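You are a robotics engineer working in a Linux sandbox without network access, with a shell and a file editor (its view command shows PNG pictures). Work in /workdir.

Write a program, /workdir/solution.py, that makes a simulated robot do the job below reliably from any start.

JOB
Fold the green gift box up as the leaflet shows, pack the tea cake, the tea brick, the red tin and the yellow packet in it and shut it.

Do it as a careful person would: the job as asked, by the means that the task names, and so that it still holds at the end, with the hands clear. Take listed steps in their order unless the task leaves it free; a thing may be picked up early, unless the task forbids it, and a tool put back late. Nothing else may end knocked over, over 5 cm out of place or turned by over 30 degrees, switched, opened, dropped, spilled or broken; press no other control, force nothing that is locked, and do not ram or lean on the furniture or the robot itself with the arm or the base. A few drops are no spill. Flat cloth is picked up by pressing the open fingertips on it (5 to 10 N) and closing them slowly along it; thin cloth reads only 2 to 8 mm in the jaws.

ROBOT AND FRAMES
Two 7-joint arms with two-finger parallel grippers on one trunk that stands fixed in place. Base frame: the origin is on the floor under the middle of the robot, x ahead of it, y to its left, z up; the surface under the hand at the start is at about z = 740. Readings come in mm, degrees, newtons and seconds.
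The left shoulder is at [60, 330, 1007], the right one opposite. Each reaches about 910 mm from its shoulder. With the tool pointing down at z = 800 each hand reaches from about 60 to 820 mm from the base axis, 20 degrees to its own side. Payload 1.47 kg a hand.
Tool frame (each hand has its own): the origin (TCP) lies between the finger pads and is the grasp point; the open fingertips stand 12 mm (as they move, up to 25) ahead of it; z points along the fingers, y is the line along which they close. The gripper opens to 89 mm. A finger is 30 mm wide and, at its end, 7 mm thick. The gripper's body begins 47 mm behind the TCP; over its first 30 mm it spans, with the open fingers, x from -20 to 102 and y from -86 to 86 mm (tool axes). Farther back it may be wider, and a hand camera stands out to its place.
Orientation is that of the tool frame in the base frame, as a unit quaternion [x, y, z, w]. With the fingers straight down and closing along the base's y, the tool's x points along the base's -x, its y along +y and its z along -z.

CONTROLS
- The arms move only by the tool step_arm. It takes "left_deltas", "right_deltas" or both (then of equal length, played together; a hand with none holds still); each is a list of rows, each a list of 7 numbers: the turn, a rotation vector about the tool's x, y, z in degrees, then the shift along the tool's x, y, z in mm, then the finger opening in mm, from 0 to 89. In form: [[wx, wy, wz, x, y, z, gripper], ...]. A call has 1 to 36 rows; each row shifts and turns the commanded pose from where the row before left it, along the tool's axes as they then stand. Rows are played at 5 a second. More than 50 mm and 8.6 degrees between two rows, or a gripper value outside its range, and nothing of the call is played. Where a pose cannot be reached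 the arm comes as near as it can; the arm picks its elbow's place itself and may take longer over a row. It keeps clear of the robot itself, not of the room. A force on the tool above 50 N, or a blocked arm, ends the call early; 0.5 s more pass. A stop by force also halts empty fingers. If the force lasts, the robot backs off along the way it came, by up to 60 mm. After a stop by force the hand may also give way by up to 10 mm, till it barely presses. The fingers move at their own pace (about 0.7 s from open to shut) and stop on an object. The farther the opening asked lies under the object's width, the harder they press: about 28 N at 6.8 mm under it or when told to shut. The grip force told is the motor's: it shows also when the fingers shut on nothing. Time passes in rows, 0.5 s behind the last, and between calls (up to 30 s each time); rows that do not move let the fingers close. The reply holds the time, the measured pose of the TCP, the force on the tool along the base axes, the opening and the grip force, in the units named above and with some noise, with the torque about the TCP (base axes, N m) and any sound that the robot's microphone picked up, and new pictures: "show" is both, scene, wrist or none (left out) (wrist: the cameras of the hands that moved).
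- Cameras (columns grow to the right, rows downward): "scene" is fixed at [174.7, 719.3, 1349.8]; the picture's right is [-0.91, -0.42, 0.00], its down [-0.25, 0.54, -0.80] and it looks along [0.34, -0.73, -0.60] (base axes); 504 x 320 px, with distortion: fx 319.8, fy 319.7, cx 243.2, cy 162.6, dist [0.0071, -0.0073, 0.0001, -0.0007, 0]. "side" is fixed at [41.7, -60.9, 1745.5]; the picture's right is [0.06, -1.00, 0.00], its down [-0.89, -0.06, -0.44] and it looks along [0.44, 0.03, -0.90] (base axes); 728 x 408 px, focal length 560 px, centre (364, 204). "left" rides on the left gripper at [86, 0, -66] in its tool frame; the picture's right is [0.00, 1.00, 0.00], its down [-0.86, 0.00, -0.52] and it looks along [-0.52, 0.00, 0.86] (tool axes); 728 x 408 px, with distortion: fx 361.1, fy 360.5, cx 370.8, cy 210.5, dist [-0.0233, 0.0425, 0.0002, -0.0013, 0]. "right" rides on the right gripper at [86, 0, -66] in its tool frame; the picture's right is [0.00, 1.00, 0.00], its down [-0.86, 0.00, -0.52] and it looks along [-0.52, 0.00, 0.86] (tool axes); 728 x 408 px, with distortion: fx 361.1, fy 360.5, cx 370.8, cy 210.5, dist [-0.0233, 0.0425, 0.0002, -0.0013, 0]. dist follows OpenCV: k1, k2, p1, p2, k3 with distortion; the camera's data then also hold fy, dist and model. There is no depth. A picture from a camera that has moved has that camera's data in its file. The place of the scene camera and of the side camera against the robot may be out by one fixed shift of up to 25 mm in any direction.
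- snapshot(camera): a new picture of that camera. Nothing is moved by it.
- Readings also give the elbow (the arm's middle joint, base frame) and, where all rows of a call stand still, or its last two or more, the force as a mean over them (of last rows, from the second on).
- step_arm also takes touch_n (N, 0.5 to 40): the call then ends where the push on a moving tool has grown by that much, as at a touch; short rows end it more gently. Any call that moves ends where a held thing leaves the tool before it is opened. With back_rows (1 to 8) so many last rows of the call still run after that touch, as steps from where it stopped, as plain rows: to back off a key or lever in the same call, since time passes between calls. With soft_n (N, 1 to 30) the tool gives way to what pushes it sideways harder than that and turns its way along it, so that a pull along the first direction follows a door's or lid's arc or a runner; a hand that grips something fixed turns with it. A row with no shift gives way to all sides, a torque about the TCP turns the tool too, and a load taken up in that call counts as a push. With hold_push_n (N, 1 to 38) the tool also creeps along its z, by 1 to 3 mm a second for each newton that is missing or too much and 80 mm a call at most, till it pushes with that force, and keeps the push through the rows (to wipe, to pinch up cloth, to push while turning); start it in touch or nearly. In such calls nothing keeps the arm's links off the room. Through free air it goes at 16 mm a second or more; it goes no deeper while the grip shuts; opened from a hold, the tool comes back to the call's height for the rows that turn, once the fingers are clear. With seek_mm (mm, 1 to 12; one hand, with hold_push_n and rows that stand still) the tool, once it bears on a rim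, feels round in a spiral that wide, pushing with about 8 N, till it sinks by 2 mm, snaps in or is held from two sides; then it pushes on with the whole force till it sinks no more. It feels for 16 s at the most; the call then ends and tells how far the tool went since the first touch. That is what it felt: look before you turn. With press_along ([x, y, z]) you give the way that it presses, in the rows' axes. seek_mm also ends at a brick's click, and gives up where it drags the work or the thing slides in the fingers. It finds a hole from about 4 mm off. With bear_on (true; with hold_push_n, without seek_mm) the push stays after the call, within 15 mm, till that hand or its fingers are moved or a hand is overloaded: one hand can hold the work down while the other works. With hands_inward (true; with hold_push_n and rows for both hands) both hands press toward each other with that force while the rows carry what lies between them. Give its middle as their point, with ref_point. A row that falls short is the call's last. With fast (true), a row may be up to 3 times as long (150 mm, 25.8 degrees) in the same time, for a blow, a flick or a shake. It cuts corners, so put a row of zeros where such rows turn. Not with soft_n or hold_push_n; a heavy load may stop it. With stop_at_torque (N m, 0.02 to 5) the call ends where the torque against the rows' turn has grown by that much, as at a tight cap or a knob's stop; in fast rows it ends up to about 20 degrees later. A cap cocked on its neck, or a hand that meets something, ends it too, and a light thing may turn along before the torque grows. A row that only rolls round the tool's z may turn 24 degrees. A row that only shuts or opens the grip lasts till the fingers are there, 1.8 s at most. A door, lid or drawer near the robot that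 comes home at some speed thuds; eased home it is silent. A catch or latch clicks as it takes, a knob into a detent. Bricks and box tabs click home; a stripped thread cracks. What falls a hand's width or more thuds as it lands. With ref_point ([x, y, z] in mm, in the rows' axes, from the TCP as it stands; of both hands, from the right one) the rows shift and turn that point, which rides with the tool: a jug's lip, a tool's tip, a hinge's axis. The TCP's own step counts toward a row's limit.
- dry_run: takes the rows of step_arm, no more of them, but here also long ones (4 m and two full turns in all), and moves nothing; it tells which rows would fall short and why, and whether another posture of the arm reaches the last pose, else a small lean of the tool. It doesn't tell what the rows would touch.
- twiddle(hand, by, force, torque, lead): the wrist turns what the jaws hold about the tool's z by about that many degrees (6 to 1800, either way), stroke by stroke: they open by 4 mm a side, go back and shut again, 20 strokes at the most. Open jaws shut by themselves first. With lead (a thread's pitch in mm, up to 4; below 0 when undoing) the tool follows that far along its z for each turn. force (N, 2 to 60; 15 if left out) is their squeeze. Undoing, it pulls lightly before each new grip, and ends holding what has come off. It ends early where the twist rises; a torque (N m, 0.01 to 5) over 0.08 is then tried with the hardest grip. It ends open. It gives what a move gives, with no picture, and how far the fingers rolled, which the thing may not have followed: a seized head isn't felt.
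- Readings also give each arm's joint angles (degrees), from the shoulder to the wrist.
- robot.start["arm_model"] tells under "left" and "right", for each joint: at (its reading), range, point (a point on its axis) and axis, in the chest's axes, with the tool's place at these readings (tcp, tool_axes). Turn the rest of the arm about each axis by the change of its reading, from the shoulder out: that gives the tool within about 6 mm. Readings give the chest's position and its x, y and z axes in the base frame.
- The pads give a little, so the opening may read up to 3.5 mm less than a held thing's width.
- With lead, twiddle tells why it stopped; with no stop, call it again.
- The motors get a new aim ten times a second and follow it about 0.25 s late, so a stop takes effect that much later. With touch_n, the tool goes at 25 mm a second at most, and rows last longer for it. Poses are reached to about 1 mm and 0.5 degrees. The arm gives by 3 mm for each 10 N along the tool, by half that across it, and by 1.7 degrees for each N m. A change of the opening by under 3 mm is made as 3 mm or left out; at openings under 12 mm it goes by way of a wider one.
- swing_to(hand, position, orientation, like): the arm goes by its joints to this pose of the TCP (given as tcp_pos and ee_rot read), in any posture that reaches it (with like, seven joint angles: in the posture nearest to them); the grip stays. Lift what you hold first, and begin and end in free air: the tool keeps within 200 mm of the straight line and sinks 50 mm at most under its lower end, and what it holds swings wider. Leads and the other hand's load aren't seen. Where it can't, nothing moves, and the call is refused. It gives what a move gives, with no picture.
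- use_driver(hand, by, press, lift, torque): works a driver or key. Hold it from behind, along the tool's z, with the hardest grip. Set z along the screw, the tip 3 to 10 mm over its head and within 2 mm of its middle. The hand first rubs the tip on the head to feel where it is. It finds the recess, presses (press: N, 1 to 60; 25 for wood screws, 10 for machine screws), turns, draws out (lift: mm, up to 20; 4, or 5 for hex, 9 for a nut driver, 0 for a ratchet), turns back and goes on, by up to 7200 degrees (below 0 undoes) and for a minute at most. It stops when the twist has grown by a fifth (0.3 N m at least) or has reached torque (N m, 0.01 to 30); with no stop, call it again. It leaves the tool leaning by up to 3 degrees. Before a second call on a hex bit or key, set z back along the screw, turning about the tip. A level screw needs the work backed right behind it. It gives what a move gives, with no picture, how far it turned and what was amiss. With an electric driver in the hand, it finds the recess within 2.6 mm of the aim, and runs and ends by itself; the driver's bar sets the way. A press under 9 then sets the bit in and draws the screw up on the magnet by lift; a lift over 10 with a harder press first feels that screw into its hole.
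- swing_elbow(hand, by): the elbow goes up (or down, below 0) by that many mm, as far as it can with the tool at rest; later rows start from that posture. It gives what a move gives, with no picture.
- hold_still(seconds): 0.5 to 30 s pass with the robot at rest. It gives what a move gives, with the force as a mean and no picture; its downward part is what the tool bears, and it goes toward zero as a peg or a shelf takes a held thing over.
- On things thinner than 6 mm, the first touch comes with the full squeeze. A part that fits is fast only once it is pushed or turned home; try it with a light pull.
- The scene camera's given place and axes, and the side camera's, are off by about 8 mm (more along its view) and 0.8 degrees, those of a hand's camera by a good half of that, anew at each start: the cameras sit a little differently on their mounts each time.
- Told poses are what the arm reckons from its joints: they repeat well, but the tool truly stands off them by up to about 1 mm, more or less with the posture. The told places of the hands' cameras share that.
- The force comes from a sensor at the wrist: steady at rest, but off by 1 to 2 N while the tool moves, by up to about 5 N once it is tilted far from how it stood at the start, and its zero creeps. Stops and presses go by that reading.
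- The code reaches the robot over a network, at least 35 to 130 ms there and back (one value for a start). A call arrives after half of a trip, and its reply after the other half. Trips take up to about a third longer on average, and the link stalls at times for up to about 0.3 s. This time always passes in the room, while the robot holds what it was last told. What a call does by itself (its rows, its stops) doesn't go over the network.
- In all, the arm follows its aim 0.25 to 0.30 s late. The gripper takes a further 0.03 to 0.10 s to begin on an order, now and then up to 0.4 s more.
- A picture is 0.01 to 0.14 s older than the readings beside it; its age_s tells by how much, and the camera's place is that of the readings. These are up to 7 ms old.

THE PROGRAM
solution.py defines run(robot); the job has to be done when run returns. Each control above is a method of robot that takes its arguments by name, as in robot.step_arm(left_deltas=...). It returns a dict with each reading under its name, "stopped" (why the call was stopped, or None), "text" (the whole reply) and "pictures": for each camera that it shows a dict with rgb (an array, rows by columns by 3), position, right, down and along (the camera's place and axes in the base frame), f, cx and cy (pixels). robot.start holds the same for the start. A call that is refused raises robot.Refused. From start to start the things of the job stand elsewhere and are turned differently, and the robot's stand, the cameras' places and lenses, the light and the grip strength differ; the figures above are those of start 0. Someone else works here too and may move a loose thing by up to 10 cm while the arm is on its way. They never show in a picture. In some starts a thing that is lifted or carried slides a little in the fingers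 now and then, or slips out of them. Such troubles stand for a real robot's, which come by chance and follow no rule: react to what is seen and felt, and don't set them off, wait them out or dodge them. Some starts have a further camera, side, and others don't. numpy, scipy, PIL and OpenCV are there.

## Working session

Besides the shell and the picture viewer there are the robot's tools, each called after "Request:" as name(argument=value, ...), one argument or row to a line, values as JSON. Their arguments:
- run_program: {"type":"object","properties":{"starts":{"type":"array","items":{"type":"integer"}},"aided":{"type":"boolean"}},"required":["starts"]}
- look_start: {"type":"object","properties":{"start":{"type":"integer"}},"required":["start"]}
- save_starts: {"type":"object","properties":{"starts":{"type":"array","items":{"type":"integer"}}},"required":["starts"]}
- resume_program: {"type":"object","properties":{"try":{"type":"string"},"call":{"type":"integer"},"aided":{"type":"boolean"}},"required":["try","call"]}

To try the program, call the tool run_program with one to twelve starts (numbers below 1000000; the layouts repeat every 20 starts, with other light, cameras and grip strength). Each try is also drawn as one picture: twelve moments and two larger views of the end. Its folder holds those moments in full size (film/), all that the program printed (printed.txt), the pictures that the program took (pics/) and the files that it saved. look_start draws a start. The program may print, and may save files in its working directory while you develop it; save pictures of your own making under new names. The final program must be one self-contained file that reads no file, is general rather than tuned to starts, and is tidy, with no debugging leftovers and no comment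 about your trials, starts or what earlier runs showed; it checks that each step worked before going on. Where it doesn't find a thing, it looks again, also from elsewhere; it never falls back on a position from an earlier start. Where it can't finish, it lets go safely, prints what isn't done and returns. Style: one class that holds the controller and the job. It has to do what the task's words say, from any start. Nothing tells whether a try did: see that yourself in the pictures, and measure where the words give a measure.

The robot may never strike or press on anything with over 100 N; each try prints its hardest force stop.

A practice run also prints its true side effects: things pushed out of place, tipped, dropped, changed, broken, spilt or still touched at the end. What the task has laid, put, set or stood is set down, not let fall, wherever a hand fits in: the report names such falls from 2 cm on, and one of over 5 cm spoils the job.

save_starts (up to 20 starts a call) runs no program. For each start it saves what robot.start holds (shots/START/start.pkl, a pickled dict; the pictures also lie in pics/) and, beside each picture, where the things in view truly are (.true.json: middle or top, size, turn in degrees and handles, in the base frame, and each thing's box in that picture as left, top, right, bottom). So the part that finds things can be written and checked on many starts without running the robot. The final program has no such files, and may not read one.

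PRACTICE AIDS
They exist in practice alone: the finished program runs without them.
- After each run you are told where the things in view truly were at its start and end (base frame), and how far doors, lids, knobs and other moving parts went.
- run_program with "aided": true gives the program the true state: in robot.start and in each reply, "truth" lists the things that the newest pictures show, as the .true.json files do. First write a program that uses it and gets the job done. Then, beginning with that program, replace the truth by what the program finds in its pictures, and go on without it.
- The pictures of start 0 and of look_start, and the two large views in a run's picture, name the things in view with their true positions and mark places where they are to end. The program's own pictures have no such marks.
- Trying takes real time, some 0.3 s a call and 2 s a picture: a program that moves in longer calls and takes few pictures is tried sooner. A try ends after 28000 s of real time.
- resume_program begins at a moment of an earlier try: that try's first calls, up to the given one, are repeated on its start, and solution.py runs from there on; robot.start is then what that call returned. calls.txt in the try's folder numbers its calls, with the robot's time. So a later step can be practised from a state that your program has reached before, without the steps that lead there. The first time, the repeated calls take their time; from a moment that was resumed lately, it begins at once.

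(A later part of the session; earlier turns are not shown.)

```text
  look mis 0.004 vs truth 0.4 1.0 0.5 vs last 1.6 -0.7 1.0 front=90/89 top=87/86 inner=93/93 back=19/20 lid=1/-1 tuck=81/83 rs=90/89 ls=90/89 rfe=90/90 lfe=90/90 rbe=94/93 lbe=88/88 rw=81/82 lw=85/83
pair 28 ('left', 22, 23, 68, 0, 0, 0)
  hover mis 0.004 vs truth 0.2 0.1 0.2 vs last -0.2 -0.9 -0.3
  press l [  0.8 -85.7  46.9] F[ 1.7  0.2 16.8] g36.7 box 504 101 741 -171 0
  hover mis 0.010 vs truth -1.4 2.5 0.5 vs last -1.8 1.5 0.1
  push r [-0.8 -9.6 94.8] F[-0.5  1.4  1. ] g36.4 back=91 lid=64 tuck=83 box 504 101 741 -171 0
  tuck r [ -1.3 -19.9  72.5] F[-1.1 -0.   2.4] g36.1 l [  0.4 -86.2  49.1] F[ 1.2 -3.2 17.9] g37.2 lid=80 tuck=98 box 504 101 741 -171 0
  press r [ -1.6 -22.2  53.2] F[0.5 2.  4.6] g36.4 lid=92 tuck=88 box 504 101 741 -171 0
  free r [ -0.9 -22.5  90.3] F[-0.4 -0.3 -0.2] g36.4 lid=92 tuck=88 rw=88 lw=88 ls=89 box 504 102 741 -171 0
  look mis 0.008 vs truth -0.0 -0.1 0.1 vs last -0.4 -0.1 -0.4 front=90/89 top=87/87 inner=93/92 back=90/90 lid=98/92 tuck=88/88 rs=90/89 ls=90/89 rfe=90/90 lfe=90/90 rbe=93/93 lbe=90/90 rw=90/88 lw=88/88
The box is folded, packed and shut.
end t=1534 cpu=251 13:47:25

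start 66: the program ran to its end; ended at 1454 s after 651 calls; force stops 0; side effects: none; picture: runs/072_start66/film.png
truly, at the start (base frame, mm): green gift box middle [349.0, 91.0, 741.0], turned -165.0 degrees; tea cake middle [471.0, 429.0, 750.0], turned -97.0 degrees; green gift box inside top [349.0, 90.0, 743.0], turned -165.0 degrees; tea brick middle [277.0, -245.0, 749.0], turned 121.0 degrees; red tin middle [351.0, 355.0, 750.0], turned -97.0 degrees; yellow packet middle [303.0, -339.0, 750.0], turned -128.0 degrees; green gift box lid middle [403.0, -107.0, 741.0], turned to 0.0 degrees (shut 90.0, open 0.0); green gift box left lid wing middle [500.0, -84.0, 741.0], turned to 0.0 degrees (shut 90.0, open 0.0); green gift box lid flap middle [428.0, -199.0, 741.0], turned to 0.0 degrees (shut 90.0, open 0.0); green gift box back wall middle [376.0, -10.0, 741.0], turned to -0.0 degrees (shut 90.0, open 0.0); green gift box left back ear middle [482.0, 19.0, 741.0], turned to 0.0 degrees (shut 90.0, open 0.0); green gift box right lid wing middle [307.0, -136.0, 741.0], turned to 0.0 degrees (shut 90.0, open 0.0); green gift box right back ear middle [270.0, -39.0, 741.0], turned to 0.0 degrees (shut 90.0, open 0.0); green gift box left front ear middle [427.0, 224.0, 741.0], turned to -0.0 degrees (shut 90.0, open 0.0); green gift box wall top middle [314.0, 219.0, 741.0], turned to -0.0 degrees (shut 90.0, open 0.0); green gift box inner wall middle [308.0, 244.0, 741.0], turned to 0.0 degrees (shut 90.0, open 0.0)
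truly, at the end (base frame, mm): green gift box inside top [404.0, 29.0, 743.0], turned -160.0 degrees; green gift box wall top middle [376.0, 104.0, 789.0], turned to 87.4 degrees (shut 90.0, open 0.0); green gift box front wall middle [375.0, 108.0, 765.0], turned to 89.4 degrees (shut 90.0, open 0.0); green gift box inner wall middle [378.0, 101.0, 766.0], turned to 91.8 degrees (shut 90.0, open 0.0); green gift box left side middle [485.0, 61.0, 765.0], turned to 89.5 degrees (shut 90.0, open 0.0); green gift box left lid wing middle [482.0, 57.0, 767.0], turned to 87.7 degrees (shut 90.0, open 0.0); green gift box back wall middle [432.0, -46.0, 765.0], turned to 90.6 degrees (shut 90.0, open 0.0); green gift box lid middle [405.0, 27.0, 785.0], turned to 91.9 degrees (shut 90.0, open 0.0)
truly, parts that move: green gift box lid turns from 90 (shut) to 0 (open) degrees: 0 at the start, -0.7 to 91.9 on the way, 91.9 at the end; green gift box left lid wing turns from 90 (shut) to 0 (open) degrees: 0 at the start, 0 to 141.9 on the way, 87.7 at the end; green gift box lid flap turns from 90 (shut) to 0 (open) degrees: 0 at the start, 0 to 143.4 on the way, 88.4 at the end; green gift box back wall turns from 90 (shut) to 0 (open) degrees: -0 at the start, -0.8 to 90.6 on the way, 90.6 at the end; green gift box left back ear turns from 90 (shut) to 0 (open) degrees: 0 at the start, -36.3 to 156.7 on the way, 92.1 at the end; green gift box right lid wing turns from 90 (shut) to 0 (open) degrees: 0 at the start, 0 to 146.5 on the way, 87.7 at the end; green gift box right back ear turns from 90 (shut) to 0 (open) degrees: 0 at the start, -52.8 to 158.8 on the way, 92.4 at the end; green gift box left front ear turns from 90 (shut) to 0 (open) degrees: -0 at the start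, -36.4 to 152.4 on the way, 89.6 at the end
9.6 box 400 32 741 -160 0
  down l [37.7 38.2  9.4] F[ 0.1 -0.1  0.6] g49.6 box 400 32 741 -160 0
  look mis 0.002 vs truth 0.2 0.1 -0.3 vs last 0.4 -0.3 0.0 front=90/89 top=87/87 inner=93/92 tuck=82/85 rs=90/91 ls=90/89 rfe=90/90 lfe=90/90 rbe=94/92 lbe=93/92 rw=86/87 lw=85/84
== lift the lid t=1273 cpu=259
pair 28 ('left', 23, 23, 64, 0, 0, 0)
  hover mis 0.003 vs truth 1.3 0.4 -0.1 vs last 1.2 0.3 0.1
  press l [  0.7 -84.8  46.9] F[ 0.3 -1.4 18.5] g36.9 box 400 32 741 -160 0
  hover mis 0.005 vs truth -0.0 1.1 -0.2 vs last -0.2 1.0 0.0
  pinch r [ 82.4 213.9  19.7] F[ 0.2 -0.5 -0.2] g2.8 l [  0.8 -84.8  46.8] F[ 0.2 -1.2 18.3] g36.9 lid=0 tuck=85 box 400 32 741 -160 0
  lift r [ 82.7 134.3 125.4] F[ 2.   3.5 -0.1] g2.8 l [  0.9 -84.7  46.7] F[ 0.  -0.9 17.3] g36.9 lid=5 tuck=85 box 400 31 742 -161 1
  look mis 0.002 vs truth 0.5 -0.8 -0.2 vs last 0.3 -0.8 0.1 front=90/89 top=87/87 inner=93/92 back=21/-0 lid=-1/-1 tuck=83/85 rs=90/91 ls=90/89 rfe=90/90 lfe=90/90 rbe=95/92 lbe=93/92 rw=86/87 lw=84/84
== shut the lid t=1320 cpu=268
pair 25 ('left', 23, 23, 31, 0, 0, 2)
  hover mis 0.003 vs truth 1.3 -0.5 -0.2 vs last 0.8 0.3 -0.1
  press l [ -0.1 -85.6  46.6] F[ 0.9 -1.  18.9] g37.2 box 400 32 741 -160 0
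  hover mis 0.005 vs truth -1.1 0.9 -0.2 vs last -1.6 1.6 -0.1
  spread r [-58.6  55.4  36.8] F[ 0.4 -0.  -0.5] g0.0 rs=89 ls=89 box 402 31 741 -160 0
  look mis 0.003 vs truth -0.2 -0.4 0.8 vs last 1.3 -0.7 0.9 front=90/89 top=87/87 inner=93/92 back=20/21 tuck=82/85 rs=90/89 ls=90/89 rfe=90/90 lfe=90/90 rbe=95/92 lbe=94/92 rw=86/87 lw=83/84
pair 23 ('left', 18, 23, 68, 0, 0, 0)
  hover mis 0.002 vs truth -0.3 2.0 0.9 vs last -0.1 2.4 0.2
  press l [  1.6 -86.7  45.8] F[ 1.2 -0.7 19.4] g37.5 box 403 31 741 -160 0
  hover mis 0.022 vs truth -7.0 0.6 1.7 vs last -5.8 1.0 1.0
  push r [  0.8 -10.   96.3] F[0.1 1.3 0.4] g36.0 back=91 lid=63 tuck=85 box 403 31 741 -160 0
  tuck r [  0.3 -20.1  73.3] F[-0.6  0.9  1.7] g36.0 l [  1.6 -87.3  48.1] F[ 0.6 -3.4 21.3] g37.2 lid=79 tuck=98 box 403 31 741 -160 0
  press r [ -0.  -22.   53.1] F[1.4 1.5 3.5] g36.0 lid=92 tuck=88 box 403 31 741 -160 0
  free r [ -0.1 -22.6  91.3] F[-0.1  0.1 -0.4] g36.0 lid=92 tuck=88 rw=88 lw=88 rs=90 box 403 31 741 -160 0
  look mis 0.006 vs truth 0.5 -0.7 0.4 vs last 1.7 -0.2 -0.3 front=90/89 top=87/87 inner=93/92 back=90/91 lid=110/92 tuck=88/88 rs=90/90 ls=90/89 rfe=90/90 lfe=90/90 rbe=96/92 lbe=94/92 rw=89/88 lw=88/88
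The box is folded, packed and shut.
end t=1454 cpu=285 13:46:39

start 69: the program ran to its end; ended at 1267 s after 531 calls; force stops 0; side effects: none; picture: runs/072_start69/film.png
truly, at the start (base frame, mm): green gift box middle [487.0, 138.0, 741.0], turned 172.0 degrees; tea cake middle [585.0, 487.0, 750.0], turned 109.0 degrees; green gift box inside top [487.0, 136.0, 743.0], turned 172.0 degrees; tea brick middle [709.0, -243.0, 749.0], turned -151.0 degrees; red tin middle [487.0, 417.0, 750.0], turned -170.0 degrees; yellow packet middle [540.0, -285.0, 750.0], turned 57.0 degrees; green gift box lid middle [458.0, -65.0, 741.0], turned to -0.0 degrees (shut 90.0, open 0.0); green gift box lid flap middle [445.0, -160.0, 741.0], turned to 0.0 degrees (shut 90.0, open 0.0); green gift box right lid wing middle [359.0, -54.0, 741.0], turned to 0.0 degrees (shut 90.0, open 0.0); green gift box left lid wing middle [557.0, -82.0, 741.0], turned to 0.0 degrees (shut 90.0, open 0.0); green gift box back wall middle [472.0, 34.0, 741.0], turned to -0.0 degrees (shut 90.0, open 0.0); green gift box right back ear middle [363.0, 50.0, 741.0], turned to 0.0 degrees (shut 90.0, open 0.0); green gift box left back ear middle [581.0, 19.0, 741.0], turned to 0.0 degrees (shut 90.0, open 0.0); green gift box right front ear middle [393.0, 260.0, 741.0], turned to -0.0 degrees (shut 90.0, open 0.0); green gift box right side middle [378.0, 153.0, 741.0], turned to 0.0 degrees (shut 90.0, open 0.0); green gift box front wall middle [501.0, 242.0, 741.0], turned to -0.0 degrees (shut 90.0, open 0.0)
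truly, at the end (base frame, mm): green gift box wall top middle [497.0, 216.0, 789.0], turned to 87.9 degrees (shut 90.0, open 0.0); green gift box front wall middle [498.0, 220.0, 765.0], turned to 89.4 degrees (shut 90.0, open 0.0); green gift box inner wall middle [497.0, 212.0, 766.0], turned to 91.2 degrees (shut 90.0, open 0.0); green gift box lid flap middle [497.0, 209.0, 763.0], turned to 88.4 degrees (shut 90.0, open 0.0); green gift box right side middle [404.0, 145.0, 765.0], turned to 89.6 degrees (shut 90.0, open 0.0); green gift box lid middle [490.0, 133.0, 785.0], turned to 92.0 degrees (shut 90.0, open 0.0); green gift box right lid wing middle [408.0, 143.0, 767.0], turned to 87.7 degrees (shut 90.0, open 0.0); green gift box left lid wing middle [573.0, 129.0, 767.0], turned to 87.7 degrees (shut 90.0, open 0.0); green gift box left side middle [577.0, 131.0, 765.0], turned to 89.5 degrees (shut 90.0, open 0.0); green gift box back wall middle [484.0, 57.0, 765.0], turned to 90.5 degrees (shut 90.0, open 0.0)
truly, parts that move: green gift box lid turns from 90 (shut) to 0 (open) degrees: -0 at the start, -0.9 to 92 on the way, 92 at the end; green gift box lid flap turns from 90 (shut) to 0 (open) degrees: 0 at the start, 0 to 140.8 on the way, 88.4 at the end; green gift box right lid wing turns from 90 (shut) to 0 (open) degrees: 0 at the start, 0 to 138.9 on the way, 87.7 at the end; green gift box left lid wing turns from 90 (shut) to 0 (open) degrees: 0 at the start, 0 to 140.8 on the way, 87.7 at the end; green gift box back wall turns from 90 (shut) to 0 (open) degrees: -0 at the start, -0.6 to 90.6 on the way, 90.5 at the end; green gift box right back ear turns from 90 (shut) to 0 (open) degrees: 0 at the start, -44.2 to 158.3 on the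 way, 92.6 at the end; green gift box left back ear turns from 90 (shut) to 0 (open) degrees: 0 at the start, -35.2 to 155.6 on the way, 90.6 at the end; green gift box right front ear turns from 90 (shut) to 0 (open) degrees: -0 at the start, -44.3 to 149.7 on the way, 89.6 at the end
89 138 741 175 0
  down r [36.6 37.9 10.4] F[ 0.3 -0.2  0.4] g49.6 box 489 138 741 175 0
  look mis 0.005 vs truth -0.4 1.1 -0.2 vs last -0.4 0.1 0.0 front=90/89 top=87/87 inner=93/92 tuck=83/83 rs=90/90 ls=90/90 rfe=90/90 lfe=90/90 rbe=92/93 lbe=89/91 rw=84/82 lw=84/83
== lift the lid t=1070 cpu=192
pair 28 ('left', 22, 22, 107, 0, 0, 1)
  hover mis 0.001 vs truth 0.2 0.6 -0.4 vs last 0.6 -0.4 -0.2
  press l [  2.  -84.9  46.9] F[ 0.3  0.5 20.3] g37.5 box 489 138 741 175 0
  hover mis 0.012 vs truth -0.9 -2.0 -0.1 vs last -0.5 -3.0 0.0
  pinch r [-83.5 213.2  19.3] F[ 0.  -1.3  0.2] g2.8 l [  2.2 -85.   46.7] F[ 0.6  0.2 20.1] g37.2 lid=0 tuck=83 box 490 138 741 175 0
  lift r [-85.2 134.5 124.6] F[-0.8  2.9 -0.2] g3.1 l [  1.9 -86.5  46.3] F[ 0.7 -1.1 18.7] g37.2 lid=6 tuck=83 box 490 138 743 175 1
  look mis 0.006 vs truth -0.2 0.6 0.4 vs last 1.2 -0.4 0.6 front=90/89 top=87/87 inner=93/92 back=20/0 lid=-1/-1 tuck=81/83 rs=90/90 ls=90/90 rfe=90/90 lfe=90/90 rbe=93/93 lbe=90/91 rw=84/82 lw=83/83
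== shut the lid t=1124 cpu=202
pair 28 ('left', 22, 24, 63, 0, 0, 0)
  hover mis 0.001 vs truth -0.1 0.6 0.3 vs last 0.1 -0.1 -0.1
  press l [  1.7 -85.9  46.6] F[-0.6  0.8 18.3] g37.2 box 490 138 741 175 0
  hover mis 0.010 vs truth 1.6 0.5 -0.4 vs last 1.9 -0.2 -0.7
  spread r [-58.3  35.   36. ] F[-0.1  0.1 -0.1] g0.0 rs=89 ls=89 box 490 138 741 175 0
  look mis 0.005 vs truth 0.8 0.5 0.1 vs last 1.0 -0.2 -0.2 front=90/89 top=87/87 inner=93/92 back=18/20 lid=2/-1 tuck=81/83 rs=90/89 ls=90/89 rfe=90/90 lfe=90/90 rbe=93/93 lbe=90/91 rw=84/82 lw=83/83
pair 28 ('left', 22, 22, 68, 0, 0, 0)
  hover mis 0.002 vs truth 0.1 0.3 0.1 vs last -0.7 -0.2 -0.0
  press l [  1.7 -84.5  47.3] F[ 0.4  0.4 20.4] g37.5 box 490 138 741 175 0
  hover mis 0.008 vs truth -1.5 0.7 0.8 vs last -2.3 0.3 0.6
  push r [ 0.7 -9.5 95.3] F[-0.6  0.5  1.4] g35.6 back=91 lid=64 tuck=83 box 490 138 741 175 0
  tuck r [  0.3 -18.7  73.5] F[1.1 4.2 5.3] g36.0 l [  1.4 -85.1  48.7] F[ 0.7 -3.  20.1] g37.5 lid=79 tuck=101 box 491 138 741 175 0
  press r [ -0.1 -21.9  53.2] F[0.7 1.1 4. ] g35.6 lid=92 tuck=88 box 491 138 741 175 0
  free r [ -0.1 -22.2  90.1] F[-0.3 -0.4 -0.2] g35.6 lid=92 tuck=88 rw=88 lw=88 ls=90 box 491 138 741 175 0
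  look mis 0.011 vs truth -0.1 0.4 0.0 vs last 0.1 -0.1 -0.1 front=90/89 top=87/88 inner=93/91 back=89/90 lid=97/92 tuck=88/88 rs=90/90 ls=90/90 rfe=90/90 lfe=90/90 rbe=91/93 lbe=91/91 rw=88/88 lw=88/88
The box is folded, packed and shut.
end t=1267 cpu=221 13:41:48

start 70: the program ran to its end; ended at 1193 s after 477 calls; force stops 0; side effects: none; picture: runs/072_start70/film.png
truly, at the start (base frame, mm): green gift box middle [506.0, 77.0, 741.0], turned 174.0 degrees; tea cake middle [635.0, 419.0, 750.0], turned -40.0 degrees; green gift box inside top [506.0, 75.0, 743.0], turned 174.0 degrees; tea brick middle [616.0, -298.0, 749.0], turned -143.0 degrees; red tin middle [544.0, 364.0, 750.0], turned 26.0 degrees; yellow packet middle [414.0, -298.0, 750.0], turned 106.0 degrees; green gift box inner wall middle [523.0, 234.0, 741.0], turned to 0.0 degrees (shut 90.0, open 0.0); green gift box wall top middle [520.0, 208.0, 741.0], turned to -0.0 degrees (shut 90.0, open 0.0); green gift box front wall middle [517.0, 181.0, 741.0], turned to -0.0 degrees (shut 90.0, open 0.0); green gift box lid middle [484.0, -127.0, 741.0], turned to 0.0 degrees (shut 90.0, open 0.0); green gift box right front ear middle [408.0, 195.0, 741.0], turned to -0.0 degrees (shut 90.0, open 0.0); green gift box right lid wing middle [384.0, -120.0, 741.0], turned to 0.0 degrees (shut 90.0, open 0.0); green gift box lid flap middle [474.0, -222.0, 741.0], turned to 0.0 degrees (shut 90.0, open 0.0); green gift box back wall middle [495.0, -28.0, 741.0], turned to -0.0 degrees (shut 90.0, open 0.0); green gift box right back ear middle [385.0, -16.0, 741.0], turned to 0.0 degrees (shut 90.0, open 0.0); green gift box left lid wing middle [583.0, -141.0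, 741.0], turned to 0.0 degrees (shut 90.0, open 0.0)
truly, at the end (base frame, mm): green gift box middle [488.0, 94.0, 741.0], turned 176.0 degrees; tea cake middle [635.0, 419.0, 750.0], turned -40.0 degrees; green gift box inside top [488.0, 92.0, 743.0], turned 176.0 degrees; tea brick middle [616.0, -298.0, 749.0], turned -143.0 degrees; red tin middle [544.0, 364.0, 750.0], turned 26.0 degrees; yellow packet middle [404.0, -337.0, 750.0], turned 106.0 degrees; green gift box inner wall middle [495.0, 194.0, 791.0], turned to 65.6 degrees (shut 90.0, open 0.0); green gift box wall top middle [496.0, 213.0, 775.0], turned to 39.9 degrees (shut 90.0, open 0.0); green gift box right front ear middle [436.0, 177.0, 765.0], turned to 88.6 degrees (shut 90.0, open 0.0); green gift box lid flap middle [466.0, -206.0, 742.0], turned to 0.1 degrees (shut 90.0, open 0.0); green gift box front wall middle [495.0, 194.0, 757.0], turned to 39.3 degrees (shut 90.0, open 0.0); green gift box left front ear middle [551.0, 169.0, 766.0], turned to 88.6 degrees (shut 90.0, open 0.0); green gift box right side middle [401.0, 100.0, 765.0], turned to 89.7 degrees (shut 90.0, open 0.0); green gift box lid middle [473.0, -111.0, 742.0], turned to -0.3 degrees (shut 90.0, open 0.0); green gift box right lid wing middle [373.0, -106.0, 742.0], turned to 0.1 degrees (shut 90.0, open 0.0); green gift box left lid wing middle [573.0, -121.0, 742.0], turned to 0.1 degrees (shut 90.0, open 0.0)
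truly, parts that move: green gift box inner wall turns from 90 (shut) to 0 (open) degrees: 0 at the start, 0 to 127.8 on the way, 65.6 at the end; green gift box wall top turns from 90 (shut) to 0 (open) degrees: -0 at the start, -1.2 to 72.7 on the way, 39.9 at the end; green gift box front wall turns from 90 (shut) to 0 (open) degrees: -0 at the start, -0.1 to 90.6 on the way, 39.3 at the end; green gift box lid turns from 90 (shut) to 0 (open) degrees: 0 at the start, -0.3 to 0.6 on the way, -0.3 at the end; green gift box right front ear turns from 90 (shut) to 0 (open) degrees: -0 at the start, -44.4 to 151.7 on the way, 88.6 at the end; green gift box right lid wing turns from 90 (shut) to 0 (open) degrees: 0 at the start, 0 to 0.2 on the way, 0.1 at the end; green gift box lid flap turns from 90 (shut) to 0 (open) degrees: 0 at the start, 0 to 0.1 on the way, 0.1 at the end; green gift box back wall turns from 90 (shut) to 0 (open) degrees: -0 at the start, -0.4 to 0.4 on the way, 0.3 at the end
rouble while trying to lock the front wall: the inner wall sticks on the floor.
  look mis 0.002 vs truth 1.4 0.4 -0.4 vs last 0.3 17.8 -0.2 front=49/52 top=70/40 inner=35/66 back=-2/0 lid=3/-0 rs=85/86 ls=90/88 rfe=93/89 lfe=88/88 rbe=90/90 lbe=92/91
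== lock the front wall t=994 cpu=223
pair 8 ('right', 14, 5, 42, 0, 1, 0)
arrived right [1.2 0.8 2.1]
  hover mis 0.009 vs truth 1.4 -0.8 0.2 vs last -0.1 -1.2 0.6
  press r [ 2.3 44.6  9.2] F[ 1.5  6.2 34.4] g31.6 box 487 93 741 176 0
  hover mis 0.017 vs truth 2.2 2.9 0.2 vs last 0.7 2.5 0.6
  square l [ -1.4 -89.3 128.3] F[-0.2  0.1  0. ] g74.7 front=52 top=40 inner=66 rs=90 ls=88 rfe=89 lfe=89 box 488 94 741 176 0
  pinch l [ -1.3 -92.3  49.4] F[ 2.2 -3.5  3.2] g9.3 front=28 top=44 inner=73 rs=90 ls=88 rfe=89 lfe=89 box 488 93 741 176 0
  behind l [  -1.9 -153.    55.7] F[-0.5 -0.1  0. ] g25.1 front=40 top=40 inner=66 rs=90 ls=88 rfe=89 lfe=89 box 488 93 741 176 0
  up l [ -2.3 -73.3  53.5] F[ 2.5 -5.2  7.5] g32.9 front=48 top=48 inner=76 rs=90 ls=90 rfe=90 lfe=91 box 488 93 741 176 0
  jam l [ -5.6 -63.9  41.2] F[1.  0.7 4.5] g30.4 front=60 top=49 inner=73 rs=90 ls=90 rfe=88 lfe=98 box 488 93 741 176 0
Trouble while trying to lock the front wall: the inner wall catches on the ears.
  look mis 0.002 vs truth 1.2 0.2 -0.4 vs last -0.2 -0.2 0.0 front=49/52 top=48/40 inner=63/66 back=-2/0 lid=2/-0 rs=88/90 ls=89/88 rfe=92/88 lfe=88/89 rbe=91/90 lbe=92/91
== lock the front wall t=1081 cpu=249
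pair 11 ('right', 14, 9, 42, 0, 1, 0)
  hover mis 0.008 vs truth 1.4 -0.9 0.1 vs last 0.2 -1.1 0.5
  press r [ 2.9 42.9  8.8] F[ 0.9  8.5 36.2] g31.6 box 488 93 741 176 0
  hover mis 0.018 vs truth 2.6 0.7 0.5 vs last 2.4 1.5 0.9
  square l [  0.4 -89.1 127.9] F[ 0.2 -0.1 -0.1] g75.3 front=51 top=40 inner=66 rs=90 ls=88 rfe=89 lfe=89 box 488 94 741 176 0
  pinch l [  0.5 -88.5  48.6] F[0.3 0.2 0.2] g0.0 front=34 top=46 inner=81 rs=90 ls=88 rfe=89 lfe=90 box 488 94 741 176 0
Trouble while trying to lock the front wall: the front wall is not between the fingers.
  look mis 0.005 vs truth 0.9 0.0 -0.4 vs last 0.7 0.8 0.0 front=31/39 top=83/40 inner=20/66 back=-2/0 lid=2/-0 rs=87/90 ls=90/88 rfe=86/89 lfe=86/89 rbe=91/90 lbe=92/91 rw=2/0
Giving up: could not lock the front wall. Not done: lock the front wall; raise the right wing; raise the left wing; raise the tuck; turn the back ears in; pack the tea cake; pack the tea brick; pack the red tin; pack the yellow packet; lift the lid; shut the lid.
end t=1193 cpu=273 13:42:15

start 71: the program ran to its end; ended at 1387 s after 600 calls; force stops 0; side effects: none; picture: runs/072_start71/film.png
truly, at the start (base frame, mm): green gift box middle [640.0, 15.0, 741.0], turned -173.0 degrees; tea cake middle [526.0, 300.0, 750.0], turned 72.0 degrees; green gift box inside top [640.0, 13.0, 743.0], turned -173.0 degrees; tea brick middle [518.0, -480.0, 749.0], turned 9.0 degrees; red tin middle [731.0, 247.0, 750.0], turned 117.0 degrees; yellow packet middle [468.0, -387.0, 750.0], turned 143.0 degrees; green gift box right front ear middle [518.0, 108.0, 741.0], turned to -0.0 degrees (shut 90.0, open 0.0); green gift box inner wall middle [621.0, 173.0, 741.0], turned to 0.0 degrees (shut 90.0, open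 0.0); green gift box wall top middle [624.0, 146.0, 741.0], turned to -0.0 degrees (shut 90.0, open 0.0); green gift box front wall middle [627.0, 120.0, 741.0], turned to -0.0 degrees (shut 90.0, open 0.0); green gift box right side middle [531.0, 2.0, 741.0], turned to 0.0 degrees (shut 90.0, open 0.0); green gift box left front ear middle [736.0, 135.0, 741.0], turned to -0.0 degrees (shut 90.0, open 0.0); green gift box right lid wing middle [566.0, -204.0, 741.0], turned to 0.0 degrees (shut 90.0, open 0.0); green gift box right back ear middle [544.0, -102.0, 741.0], turned to 0.0 degrees (shut 90.0, open 0.0); green gift box left side middle [749.0, 28.0, 741.0], turned to 0.0 degrees (shut 90.0, open 0.0); green gift box back wall middle [653.0, -89.0, 741.0], turned to -0.0 degrees (shut 90.0, open 0.0)
truly, at the end (base frame, mm): green gift box middle [525.0, 22.0, 741.0], turned -175.0 degrees; green gift box wall top middle [518.0, 100.0, 789.0], turned to 86.5 degrees (shut 90.0, open 0.0); green gift box front wall middle [518.0, 103.0, 765.0], turned to 89.4 degrees (shut 90.0, open 0.0); green gift box lid flap middle [519.0, 92.0, 772.0], turned to 88.3 degrees (shut 90.0, open 0.0); green gift box inner wall middle [518.0, 96.0, 766.0], turned to 92.6 degrees (shut 90.0, open 0.0); green gift box right back ear middle [471.0, -59.0, 765.0], turned to 93.7 degrees (shut 90.0, open 0.0); green gift box back wall middle [531.0, -60.0, 765.0], turned to 87.8 degrees (shut 90.0, open 0.0); green gift box lid middle [525.0, 15.0, 790.0], turned to 91.3 degrees (shut 90.0, open 0.0)
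truly, parts that move: green gift box right front ear turns from 90 (shut) to 0 (open) degrees: -0 at the start, -43.9 to 152.6 on the way, 89.6 at the end; green gift box inner wall turns from 90 (shut) to 0 (open) degrees: 0 at the start, 0 to 108.3 on the way, 92.6 at the end; green gift box wall top turns from 90 (shut) to 0 (open) degrees: -0 at the start, -0 to 97.9 on the way, 86.5 at the end; green gift box front wall turns from 90 (shut) to 0 (open) degrees: -0 at the start, -0.2 to 90.6 on the way, 89.4 at the end; green gift box right side turns from 90 (shut) to 0 (open) degrees: 0 at the start, 0 to 150.5 on the way, 89.7 at the end; green gift box left front ear turns from 90 (shut) to 0 (open) degrees: -0 at the start, -50.6 to 151.3 on the way, 89.6 at the end; green gift box right lid wing turns from 90 (shut) to 0 (open) degrees: 0 at the start, 0 to 148.8 on the way, 88.8 at the end; green gift box right back ear turns from 90 (shut) to 0 (open) degrees: 0 at the start, -43.9 to 164.3 on the way, 93.7 at the end
 521 21 741 -176 0
  down r [37.  38.2  4.5] F[-0.2  0.1  1.1] g49.7 box 521 21 741 -176 0
  look mis 0.005 vs truth 0.4 1.4 0.3 vs last -0.1 0.1 -0.1 front=90/89 top=87/86 inner=93/93 tuck=82/84 rs=90/90 ls=90/90 rfe=90/90 lfe=90/90 rbe=97/96 lbe=85/86 rw=86/89 lw=84/83
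== lift the lid t=1198 cpu=217
pair 28 ('left', 22, 22, 82, 0, 0, 0)
  hover mis 0.002 vs truth 0.2 -0.1 0.1 vs last -0.2 -1.5 -0.1
  press l [  1.1 -85.2  47.5] F[ 2.3 -0.6 17.1] g36.7 box 521 21 741 -176 0
  hover mis 0.012 vs truth -2.2 0.6 0.5 vs last -2.6 -0.9 0.3
  pinch r [ 82.9 214.1  20.5] F[0.8 2.3 0. ] g2.9 l [  0.9 -85.4  47.4] F[ 2.  -0.8 17. ] g36.7 lid=0 tuck=84 box 521 21 741 -176 0
  lift r [ 83.8 133.7 125.1] F[ 2.1  3.4 -0.5] g2.9 l [  0.9 -86.   47.3] F[ 1.8 -0.9 16.3] g36.7 lid=3 tuck=84 box 521 21 742 -176 0
  look mis 0.005 vs truth 0.6 0.8 0.1 vs last 1.2 0.4 -0.2 front=90/89 top=87/86 inner=93/93 back=18/0 lid=4/-1 tuck=82/84 rs=90/90 ls=90/90 rfe=90/90 lfe=90/90 rbe=97/96 lbe=87/86 rw=86/89 lw=82/83
== shut the lid t=1250 cpu=226
pair 28 ('left', 22, 23, 63, 0, 0, 0)
  hover mis 0.001 vs truth 0.0 -0.2 0.0 vs last -0.6 -1.1 -0.1
  press l [  0.2 -84.8  47.9] F[ 2.8 -0.2 19. ] g36.7 box 522 22 741 -176 0
  hover mis 0.006 vs truth -0.9 0.8 0.5 vs last -1.5 -0.0 0.4
  spread r [-58.   34.3  34.7] F[-0.  -0.1 -0.1] g0.0 rs=89 ls=89 box 524 22 741 -175 0
  look mis 0.005 vs truth 1.2 0.7 -0.3 vs last 2.6 -0.1 0.6 front=90/89 top=87/86 inner=93/93 back=18/22 lid=3/-1 tuck=82/84 rs=90/89 ls=90/89 rfe=90/90 lfe=90/90 rbe=97/96 lbe=87/86 rw=86/89 lw=82/83
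pair 28 ('left', 22, 22, 68, 0, 0, 0)
  hover mis 0.004 vs truth 0.5 -0.7 -0.1 vs last -0.7 -1.4 0.3
  press l [  1.1 -85.7  47.6] F[ 1.9 -1.2 17.3] g36.7 box 524 22 741 -175 0
  hover mis 0.018 vs truth 1.0 1.9 -0.9 vs last -0.2 1.2 -0.6
  push r [-1.2 -8.7 93.1] F[-0.2  1.5  0.6] g36.0 back=91 lid=65 tuck=84 box 524 21 741 -175 0
  tuck r [ -1.9 -19.2  70.7] F[-0.1  1.7  1.7] g36.0 l [  0.7 -85.7  49.8] F[ 3.1 -2.7 21.3] g37.2 lid=81 tuck=98 box 524 21 741 -175 0
  press r [ -2.5 -21.   53.3] F[1.  1.9 7.3] g36.5 lid=92 tuck=88 box 524 22 741 -175 0
  free r [ -0.8 -22.2  89. ] F[ 0.2  0.3 -0.3] g36.0 lid=91 tuck=88 rw=89 lw=88 ls=89 box 525 22 741 -175 0
  look mis 0.011 vs truth -0.4 0.5 -0.3 vs last -0.6 -0.2 0.0 front=90/89 top=87/86 inner=93/93 back=87/88 lid=95/91 tuck=88/88 rs=90/89 ls=90/89 rfe=90/90 lfe=90/90 rbe=96/94 lbe=87/89 rw=88/89 lw=88/88
The box is folded, packed and shut.
end t=1387 cpu=242 13:45:07
```

```bash
cd /workdir; ls src w | head -100; wc -l src/*; ls runs | tail -15; cat mk.sh; cat w/lg.sh
```

```text
src:
00_head.py
05_dev.py
10_const.py
12_model.py
20_arm.py
24_vision.py
25_see.py
28_hold.py
30_fold.py
40_pack.py
50_shut.py
60_job.py
90_dev.py

w:
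a.png
avg.pkl
b.png
bk.py
bk2.py
bk3.py
bk4.py
bk5.py
bk6.py
bk7.py
bk_071_start53.pkl
bk_071_start59.pkl
c.png
cal.pkl
cal2.pkl
data.py
e1.py
e10.py
e11.py
e12.py
e13.py
e14.py
e15.py
e16.py
e17.py
e18.py
e19.py
e2.py
e20.py
e21.py
e22.py
e3.py
e4.py
e5.py
e6.py
e7.py
e8.py
e9.py
ed.py
edges.pkl
fake.py
fitc.py
full.py
g1.py
inj.py
kin0.py
ld.py
leaflets.pkl
lefts.png
lg.sh
lib0.py
lib1.py
mont.py
o.png
o1.txt
o2.txt
pm.py
r1.py
r1_0.txt
r1_10.txt
r1_15.txt
r1_5.txt
r2.py
r3.py
res.py
resume.py
rights.png
scenes.png
sides.png
state_0259.3.pkl
t.py
t1.py
t2.py
t3.py
t4.py
t5.py
t6.py
v1.py
v2.py
v3.py
v4.py
v5.py
views.pkl
vis.py
   64 src/00_head.py
   22 src/05_dev.py
   20 src/10_const.py
  127 src/12_model.py
  361 src/20_arm.py
  166 src/24_vision.py
  166 src/25_see.py
  119 src/28_hold.py
  277 src/30_fold.py
  104 src/40_pack.py
  102 src/50_shut.py
   73 src/60_job.py
   24 src/90_dev.py
 1625 total
071_start61
071_start63
071_start64
072_start65
072_start66
072_start69
072_start70
072_start71
072_start72
072_start73
072_start75
072_start76
072_start78
072_start79
072_start84
cd /workdir; cat src/[0-9]*.py "$@" > solution.py; python3 -m py_compile solution.py
#!/bin/sh
# usage: lg.sh run from to
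sed -n "/$2/,/$3/p" /workdir/runs/$1*/printed.txt | grep -v "^  hover mis 0.00" | sed -E 's/ box ([-0-9]+ [-0-9]+) 74[0-9] / @\1 /; s/ front=90\/[0-9]+ top=87\/[0-9]+ inner=93\/[0-9]+//; s/ rs=90\/[0-9]+ ls=90\/[0-9]+ rfe=90\/[0-9]+ lfe=90\/[0-9]+//; s/  +/ /g; s/; the commanded pose is now the measured one//' | cut -c1-190
```

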